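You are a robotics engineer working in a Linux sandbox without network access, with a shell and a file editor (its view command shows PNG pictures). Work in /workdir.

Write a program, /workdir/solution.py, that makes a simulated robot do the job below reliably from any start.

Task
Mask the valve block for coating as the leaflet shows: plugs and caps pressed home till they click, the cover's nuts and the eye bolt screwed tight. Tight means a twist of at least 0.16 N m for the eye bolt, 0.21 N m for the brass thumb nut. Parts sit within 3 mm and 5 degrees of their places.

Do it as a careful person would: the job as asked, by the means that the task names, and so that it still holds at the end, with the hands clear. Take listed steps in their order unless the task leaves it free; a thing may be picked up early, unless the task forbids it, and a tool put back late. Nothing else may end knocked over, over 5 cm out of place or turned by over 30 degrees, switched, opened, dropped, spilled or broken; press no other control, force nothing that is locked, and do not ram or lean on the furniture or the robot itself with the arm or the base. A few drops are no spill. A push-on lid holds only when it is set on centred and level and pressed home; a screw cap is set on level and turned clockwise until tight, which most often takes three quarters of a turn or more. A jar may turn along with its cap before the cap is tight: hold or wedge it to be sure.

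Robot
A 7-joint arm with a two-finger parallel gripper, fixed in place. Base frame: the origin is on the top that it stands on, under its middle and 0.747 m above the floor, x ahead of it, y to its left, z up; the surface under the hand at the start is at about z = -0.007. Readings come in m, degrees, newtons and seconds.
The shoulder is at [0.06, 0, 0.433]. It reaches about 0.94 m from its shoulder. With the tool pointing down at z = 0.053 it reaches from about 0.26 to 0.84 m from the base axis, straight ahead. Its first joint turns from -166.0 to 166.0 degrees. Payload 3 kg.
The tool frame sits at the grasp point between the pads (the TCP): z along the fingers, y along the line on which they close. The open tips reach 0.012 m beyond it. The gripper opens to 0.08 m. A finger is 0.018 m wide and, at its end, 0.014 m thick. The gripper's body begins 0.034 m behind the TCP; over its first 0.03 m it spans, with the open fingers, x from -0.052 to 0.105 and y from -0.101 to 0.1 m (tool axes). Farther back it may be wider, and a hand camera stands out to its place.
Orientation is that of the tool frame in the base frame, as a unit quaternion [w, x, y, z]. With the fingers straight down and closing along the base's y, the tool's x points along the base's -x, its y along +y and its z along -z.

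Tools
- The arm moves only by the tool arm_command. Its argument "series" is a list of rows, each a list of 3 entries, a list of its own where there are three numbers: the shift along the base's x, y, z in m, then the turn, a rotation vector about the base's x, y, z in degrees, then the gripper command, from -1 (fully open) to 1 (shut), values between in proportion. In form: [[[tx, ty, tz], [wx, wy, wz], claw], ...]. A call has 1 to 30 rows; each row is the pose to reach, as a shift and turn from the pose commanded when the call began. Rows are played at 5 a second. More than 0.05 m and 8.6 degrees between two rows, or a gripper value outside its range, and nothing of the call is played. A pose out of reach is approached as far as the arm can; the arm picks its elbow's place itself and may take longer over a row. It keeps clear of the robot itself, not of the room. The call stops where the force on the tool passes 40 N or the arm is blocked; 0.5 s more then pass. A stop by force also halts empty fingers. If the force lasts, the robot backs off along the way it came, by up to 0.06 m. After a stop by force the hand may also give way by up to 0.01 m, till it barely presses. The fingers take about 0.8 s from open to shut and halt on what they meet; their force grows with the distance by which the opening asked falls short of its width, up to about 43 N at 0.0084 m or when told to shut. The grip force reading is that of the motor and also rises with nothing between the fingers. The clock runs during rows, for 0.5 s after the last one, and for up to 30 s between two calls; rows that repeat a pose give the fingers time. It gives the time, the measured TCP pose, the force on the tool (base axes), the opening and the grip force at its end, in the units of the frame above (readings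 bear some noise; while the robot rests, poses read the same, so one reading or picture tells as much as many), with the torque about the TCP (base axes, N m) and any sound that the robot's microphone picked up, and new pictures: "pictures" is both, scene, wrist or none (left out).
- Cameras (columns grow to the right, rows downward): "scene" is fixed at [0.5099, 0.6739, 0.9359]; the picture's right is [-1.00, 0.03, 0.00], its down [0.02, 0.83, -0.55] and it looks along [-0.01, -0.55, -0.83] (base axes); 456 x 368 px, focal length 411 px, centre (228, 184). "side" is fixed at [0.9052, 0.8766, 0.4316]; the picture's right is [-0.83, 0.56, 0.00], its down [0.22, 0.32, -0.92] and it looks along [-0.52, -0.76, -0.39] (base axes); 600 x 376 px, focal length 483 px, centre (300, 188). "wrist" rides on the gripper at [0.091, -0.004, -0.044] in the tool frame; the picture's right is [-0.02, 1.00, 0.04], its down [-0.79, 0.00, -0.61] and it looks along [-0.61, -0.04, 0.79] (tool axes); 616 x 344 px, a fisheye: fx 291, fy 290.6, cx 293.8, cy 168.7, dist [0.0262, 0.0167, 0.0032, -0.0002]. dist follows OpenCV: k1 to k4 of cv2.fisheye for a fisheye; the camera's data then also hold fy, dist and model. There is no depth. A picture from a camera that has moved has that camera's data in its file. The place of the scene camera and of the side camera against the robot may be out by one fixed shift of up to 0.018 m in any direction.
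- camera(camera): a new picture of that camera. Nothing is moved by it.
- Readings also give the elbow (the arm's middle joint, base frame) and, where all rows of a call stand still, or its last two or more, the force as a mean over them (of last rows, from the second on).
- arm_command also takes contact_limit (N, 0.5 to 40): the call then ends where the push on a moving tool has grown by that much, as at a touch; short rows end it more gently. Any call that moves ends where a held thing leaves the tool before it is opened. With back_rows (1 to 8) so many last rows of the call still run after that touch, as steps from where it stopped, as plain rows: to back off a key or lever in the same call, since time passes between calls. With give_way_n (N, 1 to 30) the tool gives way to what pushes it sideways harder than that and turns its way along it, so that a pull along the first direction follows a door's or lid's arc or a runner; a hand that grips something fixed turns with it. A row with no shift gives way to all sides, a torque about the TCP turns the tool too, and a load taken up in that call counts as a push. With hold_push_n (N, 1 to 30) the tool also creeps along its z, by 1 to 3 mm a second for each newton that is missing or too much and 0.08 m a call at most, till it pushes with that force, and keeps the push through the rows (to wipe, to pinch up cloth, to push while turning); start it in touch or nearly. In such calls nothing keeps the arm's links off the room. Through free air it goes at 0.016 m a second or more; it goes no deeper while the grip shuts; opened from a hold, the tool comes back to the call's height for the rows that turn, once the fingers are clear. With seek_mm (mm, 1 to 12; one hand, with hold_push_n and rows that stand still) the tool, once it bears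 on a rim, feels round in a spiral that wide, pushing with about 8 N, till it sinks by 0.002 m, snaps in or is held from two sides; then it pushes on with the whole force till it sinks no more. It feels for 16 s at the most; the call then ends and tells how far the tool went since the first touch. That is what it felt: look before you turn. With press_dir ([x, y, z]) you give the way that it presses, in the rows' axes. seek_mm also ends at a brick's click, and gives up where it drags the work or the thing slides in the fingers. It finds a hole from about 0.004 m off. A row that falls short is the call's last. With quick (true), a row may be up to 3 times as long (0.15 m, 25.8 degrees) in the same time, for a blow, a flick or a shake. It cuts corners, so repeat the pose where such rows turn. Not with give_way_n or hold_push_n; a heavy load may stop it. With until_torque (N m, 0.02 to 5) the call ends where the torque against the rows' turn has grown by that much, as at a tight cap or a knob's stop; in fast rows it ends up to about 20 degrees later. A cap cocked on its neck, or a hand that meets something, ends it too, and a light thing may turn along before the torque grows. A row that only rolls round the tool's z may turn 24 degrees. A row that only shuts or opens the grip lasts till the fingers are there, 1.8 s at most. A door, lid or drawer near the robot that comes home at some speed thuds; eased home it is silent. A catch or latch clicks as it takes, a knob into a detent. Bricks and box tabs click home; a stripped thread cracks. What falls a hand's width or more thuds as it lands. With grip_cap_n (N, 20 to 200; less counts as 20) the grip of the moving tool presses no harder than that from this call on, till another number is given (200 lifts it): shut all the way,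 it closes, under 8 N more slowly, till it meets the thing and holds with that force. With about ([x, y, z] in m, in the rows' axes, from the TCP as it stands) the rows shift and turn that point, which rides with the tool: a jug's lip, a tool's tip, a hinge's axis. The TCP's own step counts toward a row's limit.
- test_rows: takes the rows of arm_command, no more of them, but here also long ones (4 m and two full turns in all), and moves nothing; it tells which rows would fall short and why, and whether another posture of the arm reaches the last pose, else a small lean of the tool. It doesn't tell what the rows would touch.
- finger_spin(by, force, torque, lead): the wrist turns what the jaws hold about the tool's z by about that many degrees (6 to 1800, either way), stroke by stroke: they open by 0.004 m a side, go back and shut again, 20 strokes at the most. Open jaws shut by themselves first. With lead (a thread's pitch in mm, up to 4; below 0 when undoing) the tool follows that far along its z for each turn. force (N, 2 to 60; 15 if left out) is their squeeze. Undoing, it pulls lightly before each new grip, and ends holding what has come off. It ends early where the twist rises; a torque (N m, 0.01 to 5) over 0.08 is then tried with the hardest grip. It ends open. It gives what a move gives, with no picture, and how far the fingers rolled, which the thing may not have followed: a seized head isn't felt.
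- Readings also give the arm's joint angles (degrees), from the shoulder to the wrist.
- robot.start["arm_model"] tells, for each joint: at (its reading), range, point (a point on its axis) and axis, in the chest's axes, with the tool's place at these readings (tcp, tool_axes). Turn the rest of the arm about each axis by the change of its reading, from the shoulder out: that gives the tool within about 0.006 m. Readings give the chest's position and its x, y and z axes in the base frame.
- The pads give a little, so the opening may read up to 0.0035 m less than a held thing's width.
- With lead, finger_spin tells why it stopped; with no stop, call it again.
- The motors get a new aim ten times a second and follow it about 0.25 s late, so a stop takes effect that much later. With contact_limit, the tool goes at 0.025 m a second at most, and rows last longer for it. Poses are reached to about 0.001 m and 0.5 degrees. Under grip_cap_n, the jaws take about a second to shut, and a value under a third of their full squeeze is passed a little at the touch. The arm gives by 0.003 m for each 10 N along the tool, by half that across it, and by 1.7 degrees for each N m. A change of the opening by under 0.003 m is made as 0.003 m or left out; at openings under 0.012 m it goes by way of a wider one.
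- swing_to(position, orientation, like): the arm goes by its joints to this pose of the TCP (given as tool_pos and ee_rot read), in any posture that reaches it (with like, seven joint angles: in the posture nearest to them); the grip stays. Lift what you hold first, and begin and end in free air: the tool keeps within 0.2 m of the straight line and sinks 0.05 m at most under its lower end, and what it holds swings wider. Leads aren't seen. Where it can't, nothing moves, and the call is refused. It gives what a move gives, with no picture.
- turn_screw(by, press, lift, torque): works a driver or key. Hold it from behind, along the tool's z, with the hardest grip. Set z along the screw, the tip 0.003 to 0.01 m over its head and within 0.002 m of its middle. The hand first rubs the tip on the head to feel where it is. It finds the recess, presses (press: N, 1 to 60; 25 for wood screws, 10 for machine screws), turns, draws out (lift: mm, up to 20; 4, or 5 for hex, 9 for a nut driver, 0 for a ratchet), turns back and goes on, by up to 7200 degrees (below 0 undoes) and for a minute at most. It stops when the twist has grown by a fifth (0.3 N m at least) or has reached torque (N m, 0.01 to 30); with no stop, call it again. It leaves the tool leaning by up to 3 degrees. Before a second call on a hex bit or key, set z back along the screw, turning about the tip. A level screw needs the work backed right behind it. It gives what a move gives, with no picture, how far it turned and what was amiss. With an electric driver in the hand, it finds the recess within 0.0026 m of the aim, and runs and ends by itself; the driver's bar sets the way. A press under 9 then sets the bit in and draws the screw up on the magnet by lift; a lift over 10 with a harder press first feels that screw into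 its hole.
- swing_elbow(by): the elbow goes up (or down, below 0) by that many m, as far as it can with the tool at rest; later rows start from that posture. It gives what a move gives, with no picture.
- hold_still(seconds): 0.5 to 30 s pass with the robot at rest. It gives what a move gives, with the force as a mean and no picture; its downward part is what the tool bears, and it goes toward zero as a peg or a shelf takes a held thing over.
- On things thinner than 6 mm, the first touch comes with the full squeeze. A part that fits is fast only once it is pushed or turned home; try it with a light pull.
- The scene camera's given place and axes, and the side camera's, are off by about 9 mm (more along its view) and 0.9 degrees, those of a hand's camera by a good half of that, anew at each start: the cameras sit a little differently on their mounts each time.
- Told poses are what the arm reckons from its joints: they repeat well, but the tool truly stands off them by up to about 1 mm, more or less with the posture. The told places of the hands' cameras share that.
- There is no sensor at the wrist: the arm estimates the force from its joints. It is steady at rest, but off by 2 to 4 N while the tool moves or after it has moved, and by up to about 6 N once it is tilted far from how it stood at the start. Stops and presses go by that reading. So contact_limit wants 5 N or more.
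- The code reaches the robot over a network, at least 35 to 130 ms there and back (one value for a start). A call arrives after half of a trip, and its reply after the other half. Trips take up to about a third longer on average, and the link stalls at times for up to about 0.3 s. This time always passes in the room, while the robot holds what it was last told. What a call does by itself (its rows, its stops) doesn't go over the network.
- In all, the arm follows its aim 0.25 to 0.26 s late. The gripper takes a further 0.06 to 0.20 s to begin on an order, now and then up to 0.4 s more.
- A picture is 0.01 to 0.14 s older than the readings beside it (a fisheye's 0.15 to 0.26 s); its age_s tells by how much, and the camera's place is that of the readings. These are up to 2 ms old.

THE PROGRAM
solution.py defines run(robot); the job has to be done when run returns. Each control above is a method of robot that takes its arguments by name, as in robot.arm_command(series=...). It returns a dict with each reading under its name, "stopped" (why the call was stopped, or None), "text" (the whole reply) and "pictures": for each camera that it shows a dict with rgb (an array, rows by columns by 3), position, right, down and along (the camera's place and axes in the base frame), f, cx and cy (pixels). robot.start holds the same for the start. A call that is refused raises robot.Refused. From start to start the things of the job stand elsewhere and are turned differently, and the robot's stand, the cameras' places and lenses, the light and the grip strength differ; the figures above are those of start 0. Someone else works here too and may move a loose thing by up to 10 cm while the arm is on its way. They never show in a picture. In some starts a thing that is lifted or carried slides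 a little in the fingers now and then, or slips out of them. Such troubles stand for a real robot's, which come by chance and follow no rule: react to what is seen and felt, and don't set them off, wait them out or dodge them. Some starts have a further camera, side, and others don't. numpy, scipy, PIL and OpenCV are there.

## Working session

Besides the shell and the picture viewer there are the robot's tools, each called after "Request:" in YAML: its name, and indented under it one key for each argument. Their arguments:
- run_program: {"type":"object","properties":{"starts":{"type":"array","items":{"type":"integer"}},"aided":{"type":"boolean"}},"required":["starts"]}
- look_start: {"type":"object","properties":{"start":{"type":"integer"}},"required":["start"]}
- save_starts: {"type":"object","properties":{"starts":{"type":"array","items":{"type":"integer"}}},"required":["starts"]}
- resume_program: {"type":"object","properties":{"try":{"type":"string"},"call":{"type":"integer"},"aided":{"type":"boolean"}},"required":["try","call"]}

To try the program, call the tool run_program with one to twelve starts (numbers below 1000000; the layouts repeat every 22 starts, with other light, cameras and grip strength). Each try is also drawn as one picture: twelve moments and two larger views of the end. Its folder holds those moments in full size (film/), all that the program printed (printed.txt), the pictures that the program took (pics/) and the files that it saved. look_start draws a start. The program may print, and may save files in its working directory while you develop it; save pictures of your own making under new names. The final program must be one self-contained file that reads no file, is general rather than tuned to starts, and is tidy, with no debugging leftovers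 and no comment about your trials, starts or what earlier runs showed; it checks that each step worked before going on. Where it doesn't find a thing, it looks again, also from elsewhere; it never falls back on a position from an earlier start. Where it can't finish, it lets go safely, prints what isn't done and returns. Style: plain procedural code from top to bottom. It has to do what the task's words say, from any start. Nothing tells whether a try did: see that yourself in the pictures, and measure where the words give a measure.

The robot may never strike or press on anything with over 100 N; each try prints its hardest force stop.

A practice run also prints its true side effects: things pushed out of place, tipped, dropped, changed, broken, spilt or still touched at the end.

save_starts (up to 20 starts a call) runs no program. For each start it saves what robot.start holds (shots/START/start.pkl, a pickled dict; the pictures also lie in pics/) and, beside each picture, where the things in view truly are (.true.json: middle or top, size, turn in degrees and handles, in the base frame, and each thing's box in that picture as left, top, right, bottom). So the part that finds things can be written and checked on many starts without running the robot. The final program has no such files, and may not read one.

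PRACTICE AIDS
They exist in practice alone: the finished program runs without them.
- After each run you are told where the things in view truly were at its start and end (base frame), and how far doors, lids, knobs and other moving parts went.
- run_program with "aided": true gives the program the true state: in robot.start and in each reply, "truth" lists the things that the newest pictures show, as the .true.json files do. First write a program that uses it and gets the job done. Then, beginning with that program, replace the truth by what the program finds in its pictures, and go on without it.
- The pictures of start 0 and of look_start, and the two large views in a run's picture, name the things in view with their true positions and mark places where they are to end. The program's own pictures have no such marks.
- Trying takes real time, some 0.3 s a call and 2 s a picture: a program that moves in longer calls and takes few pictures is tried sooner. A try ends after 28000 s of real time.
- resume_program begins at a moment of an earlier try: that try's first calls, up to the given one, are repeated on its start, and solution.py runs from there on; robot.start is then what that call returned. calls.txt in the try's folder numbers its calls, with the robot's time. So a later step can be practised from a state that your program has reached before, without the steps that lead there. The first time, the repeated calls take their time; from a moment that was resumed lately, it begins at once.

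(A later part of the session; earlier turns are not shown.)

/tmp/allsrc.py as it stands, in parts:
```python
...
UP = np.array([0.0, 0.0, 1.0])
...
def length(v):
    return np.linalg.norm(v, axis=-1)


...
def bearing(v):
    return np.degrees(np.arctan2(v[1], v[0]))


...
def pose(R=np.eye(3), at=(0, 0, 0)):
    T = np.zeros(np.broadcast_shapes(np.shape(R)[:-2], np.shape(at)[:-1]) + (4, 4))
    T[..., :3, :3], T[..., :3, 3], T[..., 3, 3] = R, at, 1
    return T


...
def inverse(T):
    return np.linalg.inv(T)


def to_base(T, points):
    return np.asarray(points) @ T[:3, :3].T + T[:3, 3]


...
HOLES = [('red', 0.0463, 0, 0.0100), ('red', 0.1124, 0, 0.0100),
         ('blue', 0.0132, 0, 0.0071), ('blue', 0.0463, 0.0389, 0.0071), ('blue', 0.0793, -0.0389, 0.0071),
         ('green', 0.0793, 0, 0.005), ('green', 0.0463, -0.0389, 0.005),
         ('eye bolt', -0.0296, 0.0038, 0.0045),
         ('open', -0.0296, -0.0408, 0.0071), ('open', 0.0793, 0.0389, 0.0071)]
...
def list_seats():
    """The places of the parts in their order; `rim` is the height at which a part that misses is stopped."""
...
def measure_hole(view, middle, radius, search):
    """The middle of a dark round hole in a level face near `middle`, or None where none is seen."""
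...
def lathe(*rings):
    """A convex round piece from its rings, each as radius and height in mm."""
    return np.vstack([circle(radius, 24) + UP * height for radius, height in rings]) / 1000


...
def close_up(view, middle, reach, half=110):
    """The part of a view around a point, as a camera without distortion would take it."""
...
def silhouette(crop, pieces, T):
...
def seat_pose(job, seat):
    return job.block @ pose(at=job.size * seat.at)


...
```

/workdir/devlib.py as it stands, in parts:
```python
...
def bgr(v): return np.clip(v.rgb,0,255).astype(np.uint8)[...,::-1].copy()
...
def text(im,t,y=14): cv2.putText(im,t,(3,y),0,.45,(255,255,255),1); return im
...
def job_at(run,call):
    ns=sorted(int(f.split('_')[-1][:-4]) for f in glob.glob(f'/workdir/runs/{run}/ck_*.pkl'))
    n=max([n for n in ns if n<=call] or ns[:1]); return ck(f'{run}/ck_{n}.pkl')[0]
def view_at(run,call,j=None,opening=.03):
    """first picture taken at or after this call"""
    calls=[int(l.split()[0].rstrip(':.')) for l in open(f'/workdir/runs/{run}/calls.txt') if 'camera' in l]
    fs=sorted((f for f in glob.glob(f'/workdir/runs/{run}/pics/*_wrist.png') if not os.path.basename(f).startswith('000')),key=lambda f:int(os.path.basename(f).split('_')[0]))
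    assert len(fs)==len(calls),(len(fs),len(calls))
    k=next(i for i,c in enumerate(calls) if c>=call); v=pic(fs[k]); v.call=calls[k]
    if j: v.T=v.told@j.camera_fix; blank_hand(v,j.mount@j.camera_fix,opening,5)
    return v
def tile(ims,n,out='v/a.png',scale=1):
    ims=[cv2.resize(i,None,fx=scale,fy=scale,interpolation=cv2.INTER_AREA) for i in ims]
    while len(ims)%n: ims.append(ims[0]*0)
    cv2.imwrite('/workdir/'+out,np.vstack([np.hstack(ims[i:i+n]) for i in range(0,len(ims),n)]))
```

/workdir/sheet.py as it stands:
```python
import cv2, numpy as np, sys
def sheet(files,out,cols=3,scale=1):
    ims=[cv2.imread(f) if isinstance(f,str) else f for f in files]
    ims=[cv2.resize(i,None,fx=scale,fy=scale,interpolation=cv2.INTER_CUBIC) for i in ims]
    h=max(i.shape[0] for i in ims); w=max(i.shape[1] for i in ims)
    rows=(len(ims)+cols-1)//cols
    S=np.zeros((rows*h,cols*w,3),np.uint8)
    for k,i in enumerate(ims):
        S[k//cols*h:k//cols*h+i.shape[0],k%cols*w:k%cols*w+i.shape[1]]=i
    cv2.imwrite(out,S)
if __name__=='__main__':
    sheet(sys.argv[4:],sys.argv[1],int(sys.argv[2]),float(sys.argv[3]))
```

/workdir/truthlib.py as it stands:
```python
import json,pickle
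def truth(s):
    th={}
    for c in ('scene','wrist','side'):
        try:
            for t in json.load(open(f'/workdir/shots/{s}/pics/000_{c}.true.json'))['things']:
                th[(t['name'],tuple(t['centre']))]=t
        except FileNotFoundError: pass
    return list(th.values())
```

```bash
cd /workdir && cat > t13.py <<'EOF'
from devlib import *
ims=[]
for run,calls in (('040_start101',()),('041_start108',(449,453,564,568,627,631,681,685,862,866,908,912))):
    for n in calls:
        j=job_at(run,n); v=view_at(run,n,j,.015); tool=v.T@inverse(j.mount@j.camera_fix)
        s=min((s for s in list_seats() if s.kind=='cap'),key=lambda s:length((seat_pose(j,s)-tool)[:2,3]))
        base=to_base(j.block,j.size*s.at*[1,1,0])
        c=close_up(v,base+UP*.025,.035); im=bgr(c); im=np.uint8(255*(im/255)**.6)
        cv2.drawContours(im,cv2.findContours(silhouette(c,[j.size*lathe((4,0),(4,19.8))],pose(at=base)),1,1)[0],-1,(0,255,0),1)
        ims.append(text(im,f'{run} {n} h{bearing(tool[:,0]):.0f}'))
tile(ims,6)
EOF
python3 t13.py; grep -n "seek_mm" runs/041_start108/log.txt | sed 's/.*1.0)}//' | cut -c1-230; python3 - <<'EOF'
import sys; sys.path.insert(0,'/workdir')
from devlib import *
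run='041_start108'; j=job_at(run,0)
calls=[int(l.split()[0].rstrip(':.')) for l in open(f'/workdir/runs/{run}/calls.txt') if 'camera' in l]
for n in calls:
    if n>460: break
    v=view_at(run,n,j,0); out=[]
    if length(v.T[:3,3]-j.block[:3,3])>.22: continue
    for k in (7,8,9):
        _,x,y,r=HOLES[k]; at=to_base(j.block,j.size*np.array([x,y,0])); m=measure_hole(v,at,j.size*r,.004)
        if m is not None: out.append((k,((m-at)[:2]*1000).round(1).tolist()))
    if out: print(n,round(bearing((v.T@inverse(j.mount))[:,0])),out)
EOF
```

```text
 [0.4236, 0.3159, 0.0532] F [-0.1, -0.8, 0.4] M 0.0 o 0.0104 18.8 the tool went since the first touch: [-0.0001, -0.0015, 0.0002] stopped in row 5: it sank and bears again, or is held from two sides; the commanded pose is now the 
 [0.3653, 0.3422, 0.0519] F [0.2, -0.1, 1.3] M 0.13 o 0.0104 21.5 the tool went since the first touch: [-0.0003, 0.0, -0.0083] heard: snap stopped in row 5: it sank and bears again, or is held from two sides; the commanded pose is
 [0.4594, 0.3219, 0.0502] F [0.3, -0.2, 8.7] M -0.12 o 0.01 21.9 the tool went since the first touch: [-0.0004, 0.0014, -0.0024]
 [0.4126, 0.3729, 0.0515] F [-0.8, -0.4, 2.6] M 0.2 o 0.01 20.0 the tool went since the first touch: [-0.0007, 0.0007, -0.011] stopped in row 5: it sank and bears again, or is held from two sides; the commanded pose is now the mea
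 [0.3948, 0.3407, 0.0531] F [-0.9, -1.8, 2.8] M 0.16 o 0.01 20.9 the tool went since the first touch: [-0.0008, -0.0002, -0.0085] stopped in row 5: it sank and bears again, or is held from two sides; the commanded pose is now the 
 [0.4435, 0.3589, 0.0533] F [-0.4, -0.6, 2.5] M 0.12 o 0.01 20.6 the tool went since the first touch: [-0.0003, -0.0004, -0.0074] stopped in row 5: it sank and bears again, or is held from two sides; the commanded pose is now the 
24 -81 [(7, [0.0, -0.1]), (8, [-0.0, -0.0]), (9, [-0.0, -0.0])]
27 -101 [(7, [0.0, -0.1]), (8, [-0.0, 0.0]), (9, [0.1, 0.2])]
30 -141 [(7, [0.1, -0.2]), (8, [0.1, 0.1]), (9, [0.3, -0.0])]
33 -140 [(7, [-0.0, 0.0]), (8, [0.2, 0.0]), (9, [-0.1, 0.1])]
36 159 [(7, [-0.3, 0.1]), (8, [-0.1, 0.1]), (9, [-0.1, 0.3])]
39 139 [(7, [0.0, -0.2]), (8, [-0.0, 0.0]), (9, [0.0, 0.0])]
63 -81 [(7, [-0.4, -0.2]), (8, [-0.6, -0.1]), (9, [-0.2, -0.2])]
68 99 [(9, [-0.3, -0.2])]
73 98 [(9, [-0.3, 0.1])]
91 29 [(7, [-0.1, -0.2]), (8, [-0.2, 0.1]), (9, [-0.3, -0.2])]
148 44 [(7, [0.0, -0.5]), (9, [-0.4, -0.3])]
173 120 [(7, [0.1, -0.6]), (8, [0.1, -0.2])]
183 -72 [(7, [0.0, -0.3]), (8, [0.1, -0.0])]
199 59 [(7, [-0.2, -0.3]), (8, [-0.3, 0.0]), (9, [-0.4, -0.1])]
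230 120 [(7, [0.2, 0.0]), (8, [-0.0, 0.1])]
239 -54 [(7, [0.3, -0.3]), (8, [0.3, 0.0])]
257 -1 [(7, [-0.9, 0.2]), (8, [-0.9, 0.2])]
286 -61 [(8, [-1.1, 0.4])]
294 -66 [(7, [-1.2, -0.3]), (8, [-1.2, -0.0])]
312 -1 [(7, [-1.1, 0.1]), (8, [-1.2, 0.4]), (9, [-1.2, -0.2])]
318 40 [(8, [-1.3, 0.1])]
345 59 [(7, [-1.1, -0.0]), (8, [-1.1, 0.3]), (9, [-1.5, -0.1])]
400 -1 [(7, [-1.1, -0.1]), (8, [-1.1, 0.2]), (9, [-1.4, -0.5])]
449 -168 [(9, [-1.7, -0.8])]
```

View /workdir/v/a.png

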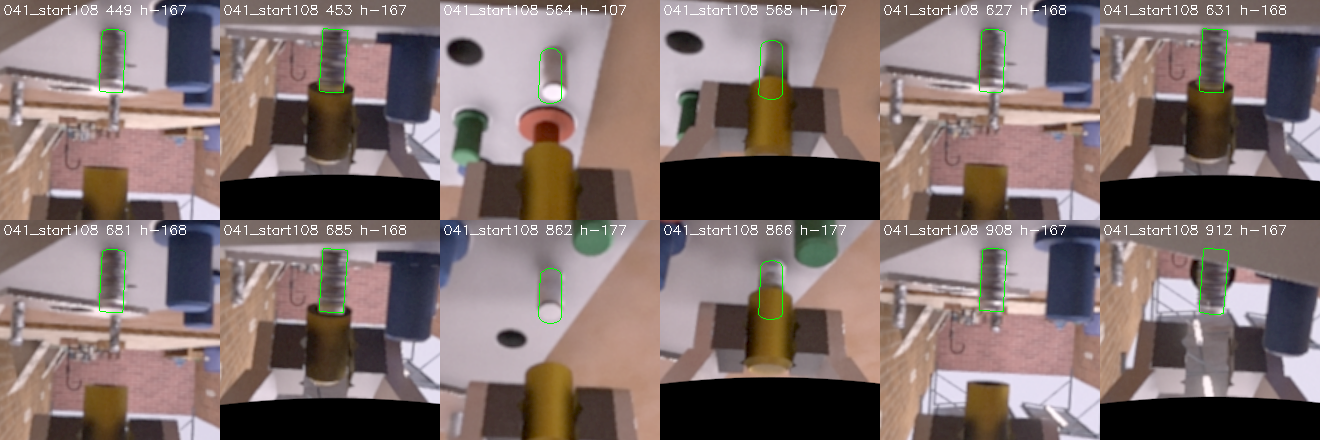

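```bash
cd /workdir && ls && wc -l src/*.py
```

```text
G.sh
L.sh
P.sh
Q.sh
S.sh
V.py
blocks.pkl
build.sh
dev0.py
dev_tail.py
devlib.py
e_.py
ed.py
m1.py
m2.py
m3.py
m4.py
m5.py
m6.py
m7.py
m8.py
m9.py
pics
runs
sheet.py
shots
solution.py
src
start0
t1.py
t10.py
t11.py
t12.py
t13.py
t14.py
t2.py
t3.py
t4.py
t5.py
t6.py
t7.py
t8.py
t9.py
truthlib.py
v
  120 src/a_head.py
  107 src/b_pictures.py
  113 src/c_arm.py
  150 src/d_space.py
  110 src/e_moves.py
  141 src/f_block.py
   94 src/g_around.py
  148 src/h_parts.py
  139 src/i_fit.py
   94 src/j_survey.py
  164 src/k_grasp.py
  112 src/l_find.py
  155 src/m_handle.py
  103 src/n_fasten.py
   70 src/o_main.py
 1820 total
```

```bash
cd /workdir && cat src/a_head.py src/b_pictures.py src/c_arm.py
```

```text
"""Mask the valve block: plugs, stud caps, flange cover, thumb nuts and eye bolt.

Lengths are in metres and angles in degrees. A pose is a 4 x 4 matrix in the base frame.
All that is known of the robot and the bench is kept in one record, `job`.
"""
from itertools import product

import cv2
import numpy as np
from scipy import ndimage
from scipy.optimize import least_squares, minimize
from scipy.sparse.csgraph import dijkstra
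from scipy.spatial import ConvexHull
from scipy.spatial.transform import Rotation

UP = np.array([0.0, 0.0, 1.0])


class Record:
    """Named values that belong together."""

    def __init__(self, **values):
        vars(self).update(values)


class Trouble(Exception):
    """A step did not work out; the text tells what was seen or felt."""


# ---------------------------------------------------------------- geometry

def unit(v):
    v = np.asarray(v, float)
    return v / (np.linalg.norm(v, axis=-1, keepdims=True) + 1e-12)


def length(v):
    return np.linalg.norm(v, axis=-1)


def angle_between(a, b):
    return np.degrees(np.arccos(np.clip(np.sum(unit(a) * unit(b), -1), -1, 1)))


def bearing(v):
    return np.degrees(np.arctan2(v[1], v[0]))


def wrapped(angle, period=360):
    return (angle + period / 2) % period - period / 2


def turn(axis, angle):
    """Rotation matrices about the axis 'x', 'y' or 'z'; the angle may be an array."""
    i = 'xyz'.index(axis)
    j, k = (i + 1) % 3, (i + 2) % 3
    c, s = np.cos(np.radians(angle)), np.sin(np.radians(angle))
    R = np.zeros(np.shape(angle) + (3, 3))
    R[..., i, i], R[..., j, j], R[..., k, k], R[..., k, j], R[..., j, k] = 1, c, c, s, -s
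    return R


def turn_by(vector):
    return Rotation.from_rotvec(vector, degrees=True).as_matrix()


def turn_vector(R):
    return Rotation.from_matrix(R).as_rotvec(degrees=True)


def turn_onto(a, b):
    """The shortest rotation that takes direction a to direction b."""
    return turn_by(unit(np.cross(a, b)) * angle_between(a, b))


def pose(R=np.eye(3), at=(0, 0, 0)):
    T = np.zeros(np.broadcast_shapes(np.shape(R)[:-2], np.shape(at)[:-1]) + (4, 4))
    T[..., :3, :3], T[..., :3, 3], T[..., 3, 3] = R, at, 1
    return T


def shifted(T, by):
    return pose(T[..., :3, :3], T[..., :3, 3] + by)


def inverse(T):
    return np.linalg.inv(T)


def to_base(T, points):
    return np.asarray(points) @ T[:3, :3].T + T[:3, 3]


def to_local(T, points):
    return (np.asarray(points) - T[:3, 3]) @ T[:3, :3]


def box(T, low, high):
    """A box between two corners that are given in the frame T."""
    low, high = np.array(low, float), np.array(high, float)
    return Record(T=pose(T[:3, :3], to_base(T, (low + high) / 2)), half=np.abs(high - low) / 2)


def box_distance(solid, points):
    d = np.abs(to_local(solid.T, points)) - solid.half
    return length(np.maximum(d, 0)) + np.minimum(d.max(-1), 0)


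def box_skin(solid, step):
    """Points on the faces of a box, at most `step` apart."""
    ticks = [np.linspace(-1, 1, int(np.ceil(2 * h / step)) + 1) for h in solid.half]
    grid = np.stack(np.meshgrid(*ticks), -1).reshape(-1, 3)
    return to_base(solid.T, grid[np.abs(grid).max(1) == 1] * solid.half)


def tool_turn(heading, pitch=0.0, lean=0.0):
    """Tool axes. The hand camera faces `heading`; a positive pitch swings the fingers that way."""
    return turn('z', heading) @ turn('x', lean) @ turn('y', 180.0 - np.asarray(pitch))


# ---------------------------------------------------------------- pictures

def make_view(picture):
    """A picture with its lens data; `told` is the camera pose as given and `T` as corrected."""
    axes = np.stack([picture['right'], picture['down'], picture['along']], 1)
    told = pose(Rotation.from_matrix(axes).as_matrix(), picture['position'])
    rgb = np.asarray(picture['rgb'], np.float32)
    return Record(rgb=rgb, log=np.log(cv2.GaussianBlur(rgb, (0, 0), 0.6) + 8), told=told, T=told,
                  focal=np.array([picture['f'], picture.get('fy', picture['f'])]),
                  centre=np.array([picture['cx'], picture['cy']]) - 0.5,
                  fisheye=picture['dist'] if picture.get('model') == 'fisheye' else None,
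                  free=np.ones(rgb.shape[:2], np.float32))


def lens_radius(view, off_axis):
    if view.fisheye is None:
        return np.tan(np.minimum(off_axis, 1.5))
    return off_axis * np.polyval(np.r_[view.fisheye[::-1], 1], np.minimum(off_axis, 1.5) ** 2)


def project(view, points):
    """The pixels (column, row) at which points of the base frame are seen."""
    c = to_local(view.T, points)
    across = length(c[..., :2]) + 1e-12
    gain = lens_radius(view, np.arctan2(across, c[..., 2])) / across
    return view.centre + view.focal * c[..., :2] * gain[..., None]


def rays(view, pixels):
    """The directions in the base frame along which pixels look."""
    flat = (np.asarray(pixels, float) - view.centre) / view.focal
    table = np.linspace(0, 1.5, 1500)
    off_axis = np.interp(length(flat), lens_radius(view, table), table)[..., None]
    return np.concatenate([unit(flat) * np.sin(off_axis), np.cos(off_axis)], -1) @ view.T[:3, :3].T


def on_level(view, pixels, z):
    """Where the rays of pixels meet the level plane at height z."""
    d = rays(view, pixels)
    return view.T[:3, 3] + d * (z - view.T[2, 3]) / np.minimum(d[..., 2:], -1e-3)


def sample(image, pixels):
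    """Interpolated values of an image at pixels; zero outside it."""
    flat = np.asarray(pixels, np.float32).reshape(-1, 2)
    padded = np.pad(flat, ((0, -len(flat) % 256 + 256), (0, 0))).reshape(-1, 256, 2)
    values = cv2.remap(image, padded, None, cv2.INTER_LINEAR)
    return values.reshape((-1,) + image.shape[2:])[:len(flat)].reshape(np.shape(pixels)[:-1] + image.shape[2:])


def outline_mask(view, clouds, grow=0):
    """The pixels that convex bodies cover, each given as a cloud of points."""
    mask = np.zeros(view.rgb.shape[:2], np.uint8)
    for cloud in clouds:
        pixels = np.clip(project(view, cloud), -2000, 2000)
        cv2.fillConvexPoly(mask, cv2.convexHull(np.round(pixels * 8).astype(np.int32)), 1, shift=3)
    return grown(mask, grow)


def grown(mask, by):
    disc = cv2.getStructuringElement(cv2.MORPH_ELLIPSE, (2 * abs(by) + 1,) * 2)
    return (cv2.dilate if by > 0 else cv2.erode)(mask.astype(np.uint8), disc) > 0


def blank_hand(view, mount, opening, margin):
    """Marks what the hand hides from its own camera, and the dark corners of the lens."""
    tool = view.T @ inverse(mount)
    clouds = [(box_skin(solid, 0.02) + [0, opening / 2, 0]) * [1, side, 1]
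              for solid in FINGER for side in (1, -1)]
    clouds += [np.vstack(clouds[i:i + 3:2]) for i in (2, 3)]
    clouds += [box_skin(box(pose(), (-0.02, y, -0.06), (0.02, y + 0.021, -0.034)), 0.05)
               for y in np.arange(-0.104, 0.1, 0.021)]
    columns, rows = np.meshgrid(np.arange(view.rgb.shape[1]), np.arange(view.rgb.shape[0]))
    outer = length((np.stack([columns, rows], -1) - view.centre) / view.focal) > 0.98
    hidden = outline_mask(view, [to_base(tool, cloud) for cloud in clouds], margin)
    view.free = (~hidden & ~outer).astype(np.float32)


def level_grid(middle, reach, step):
    """A square of points around `middle`; its columns run along x and its rows along y."""
    ticks = np.arange(-round(reach / step), round(reach / step) + 1) * step
    x, y = np.meshgrid(ticks, ticks)
    return np.stack([x, y, 0 * x], -1) + middle


def from_above(view, grid):
    """The picture laid onto a level grid (log colours), and how well each point of it is seen."""
    pixels = project(view, grid)
    sight = view.T[:3, 3] - grid
    weight = grown(sample(view.free, pixels) > 0.99, -2) * (sight[..., 2] / length(sight) ** 2) ** 2
    return sample(view.log, pixels), weight.astype(np.float32)


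def blurred(image, sigma):
    return cv2.GaussianBlur(image, (0, 0), sigma)


def tint(log):
    """Colour without brightness."""
    return log - log.mean(-1, keepdims=True)


def circle(radius, count=32):
    angles = np.linspace(0, 2 * np.pi, count, endpoint=False)
    return radius * np.stack([np.cos(angles), np.sin(angles), 0 * angles], -1)


# ---------------------------------------------------------------- the arm's shape and postures

SHOULDER = np.array([0.06, 0, 0.433])
UPPER_ARM = np.array([0.0825, 0, 0.316])
FOREARM = np.array([-0.0825, 0, 0.384])
WRIST_TO_TCP = np.array([-0.088, 0, 0.207])
FULL_OPENING = 0.08
TIP = 0.012

STAND = [box(pose(), (-0.22, -0.135, 0.065), (0.148, 0.23, 0.103)),
         box(pose(), (-0.1, -0.1, -0.02), (0.11, 0.1, 0.07)),
         box(pose(), (-0.08, -0.08, 0.1), (0.135, 0.08, 0.25)),
         box(pose(), (-0.2, 0.14, 0.1), (-0.12, 0.22, 1.3))]
COLUMN = box(pose(), (-0.01, -0.07, 0.2), (0.13, 0.07, 0.5))
HAND = [box(pose(), (-0.018, -0.101, -0.05), (0.018, 0.101, -0.034)),
        box(pose(), (-0.022, -0.104, -0.075), (0.022, 0.101, -0.045)),
        box(pose(), (-0.03, -0.104, -0.105), (0.03, 0.101, -0.075)),
        box(pose(), (-0.036, -0.095, -0.145), (0.036, 0.085, -0.105)),
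        box(pose(), (-0.052, -0.016, -0.08), (-0.028, 0.016, -0.045)),
        box(pose(turn('y', -35), (0.088, 0, -0.066)), (-0.013, -0.02, -0.015), (0.017, 0.02, 0.014)),
        box(pose(turn('y', -25), (0.055, 0, -0.082)), (-0.03, -0.01, -0.006), (0.03, 0.01, 0.006))]
FINGER = [box(pose(), (-0.009, 0, -0.008), (0.009, 0.014, TIP)),
          box(pose(), (-0.0095, 0.008, -0.014), (0.0095, 0.02, -0.008)),
          box(pose(), (-0.0105, 0.011, -0.034), (0.0105, 0.026, -0.016))]
HAND_SKIN = np.vstack([box_skin(solid, 0.009) for solid in HAND])
FINGER_SKIN = np.vstack([box_skin(solid, 0.005) for solid in FINGER])


def finger_skin(opening):
    finger = FINGER_SKIN + [0, opening / 2, 0]
    return np.vstack([finger, finger * [1, -1, 1]])


def arm_chain(q):
    """The tool's pose at joint angles q, and balls (middles, radii) that enclose the links."""
    R3 = turn('z', q[0]) @ turn('y', q[1]) @ turn('z', q[2])
    R4 = R3 @ turn('y', q[3])
    R5 = R4 @ turn('z', q[4])
    R6 = R5 @ turn('y', q[5])
    elbow = SHOULDER + R3 @ UPPER_ARM
    wrist = elbow + R4 @ FOREARM
    on_forearm = np.array([[0, 0, -0.3, 0.068], [0, 0, -0.23, 0.066], [0, 0.05, -0.16, 0.055],
                           [0, 0.075, -0.09, 0.045], [0, 0.075, -0.01, 0.062], [0, 0.01, 0, 0.066]])
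    on_wrist = np.array([[-0.045, 0, 0, 0.062], [-0.088, 0, -0.03, 0.06], [-0.088, 0, 0.01, 0.056],
                         [-0.088, 0, 0.05, 0.052], [-0.088, 0, 0.085, 0.05]])
    middles = np.vstack([elbow, wrist + on_forearm[:, :3] @ R5.T, wrist + on_wrist[:, :3] @ R6.T])
    radii = np.r_[0.115, on_forearm[:, 3], on_wrist[:, 3]]
    return pose(R6 @ turn('z', q[6]), wrist + R6 @ WRIST_TO_TCP), middles, radii


def postures(job, poses):
    """Joint angles that reach the poses, with the last joint tried in steps: (pose's index, angles)."""
    steps = np.arange(job.limits[6, 0] + 5, job.limits[6, 1] - 4, 3.0)
    index, q7 = np.repeat(np.arange(len(poses)), len(steps)), np.tile(steps, len(poses))
    R6 = poses[index, :3, :3] @ turn('z', -q7)
    back = np.einsum('nji,nj->ni', R6, SHOULDER - poses[index, :3, 3]) + WRIST_TO_TCP
    a, b = length(UPPER_ARM), length(FOREARM)
    cosine = (length(back) ** 2 - a * a - b * b) / (2 * a * b)
    q4 = angle_between(UPPER_ARM, FOREARM) + np.degrees(np.arccos(np.clip(cosine, -1, 1)))
    span = -(turn('y', -q4) @ UPPER_ARM + FOREARM)
    sine = -back[:, 1] / span[:, 0]
    twice = np.repeat(np.flatnonzero((cosine < 0.985) & (np.abs(sine) < 1)), 2)
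    index, q7, q4, R6, back, span = (v[twice] for v in (index, q7, q4, R6, back, span))
    q5 = np.degrees(np.arcsin(sine[twice]))
    q5[1::2] = wrapped(180 - q5[1::2])
    q6 = wrapped(np.degrees(np.arctan2(np.cos(np.radians(q5)) * span[:, 0], span[:, 2])
                            - np.arctan2(back[:, 0], back[:, 2])))
    R3 = R6 @ turn('y', -q6) @ turn('z', -q5) @ turn('y', -q4)
    q1 = np.degrees(np.arctan2(R3[:, 1, 2], R3[:, 0, 2]))
    q2 = np.degrees(np.arccos(np.clip(R3[:, 2, 2], -1, 1)))
    q3 = np.degrees(np.arctan2(R3[:, 2, 1], -R3[:, 2, 0]))
    q = np.vstack([np.c_[q1, q2, q3, q4, q5, q6, q7],
                   np.c_[wrapped(q1 + 180), -q2, wrapped(q3 + 180), q4, q5, q6, q7]])
    good = (joint_room(job, q).min(1) > 4) & (np.abs(q[:, 2]) < 100)
    return np.tile(index, 2)[good], q[good]


def joint_room(job, q):
    return np.minimum(q - job.limits[:, 0], job.limits[:, 1] - q)


def strain(job, q):
    """How awkward postures are: near their limits, twisted, stretched, or far from the present one."""
    cramped = (np.maximum(1 - joint_room(job, q) / 22, 0) ** 2).sum(-1)
    twisted = (q[..., 2] / 70) ** 2 + 0.5 * (q[..., 4] / 120) ** 2
    stretched = np.maximum(1 - (q[..., 3] - 35) / 25, 0) ** 2
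    far = np.abs(q - job.q) @ [1, 1, 1, 1, 0.6, 0.6, 0.5] / 400
    return 1.5 * cramped + twisted + stretched + far


def nearest_posture(job, T, q):
    """The posture for a pose that the arm reaches smoothly from q, or None."""
    _, found = postures(job, T[None])
    if len(found) == 0:
        return None
    best = found[np.argmin(length(found - q))]
    return best if np.abs(best - q).max() < 35 else None


def raised(job, q, by):
    """A posture close to q with the TCP shifted by a vector; the tool may turn a little."""
    goal = arm_chain(q)[0][:3, 3] + by
    for _ in range(4):
        T = arm_chain(q)[0]
        moved = [arm_chain(q + step)[0] for step in np.eye(7)]
        J = np.array([np.r_[M[:3, 3] - T[:3, 3], 0.001 * turn_vector(M[:3, :3] @ T[:3, :3].T)]
                      for M in moved]).T
        q = q + J.T @ np.linalg.solve(J @ J.T + 3e-7 * np.eye(6), np.r_[goal - T[:3, 3], 0, 0, 0])
        q = np.clip(q, job.limits[:, 0] + 5, job.limits[:, 1] - 5)
        q[3] = max(q[3], 40)
    return q
```

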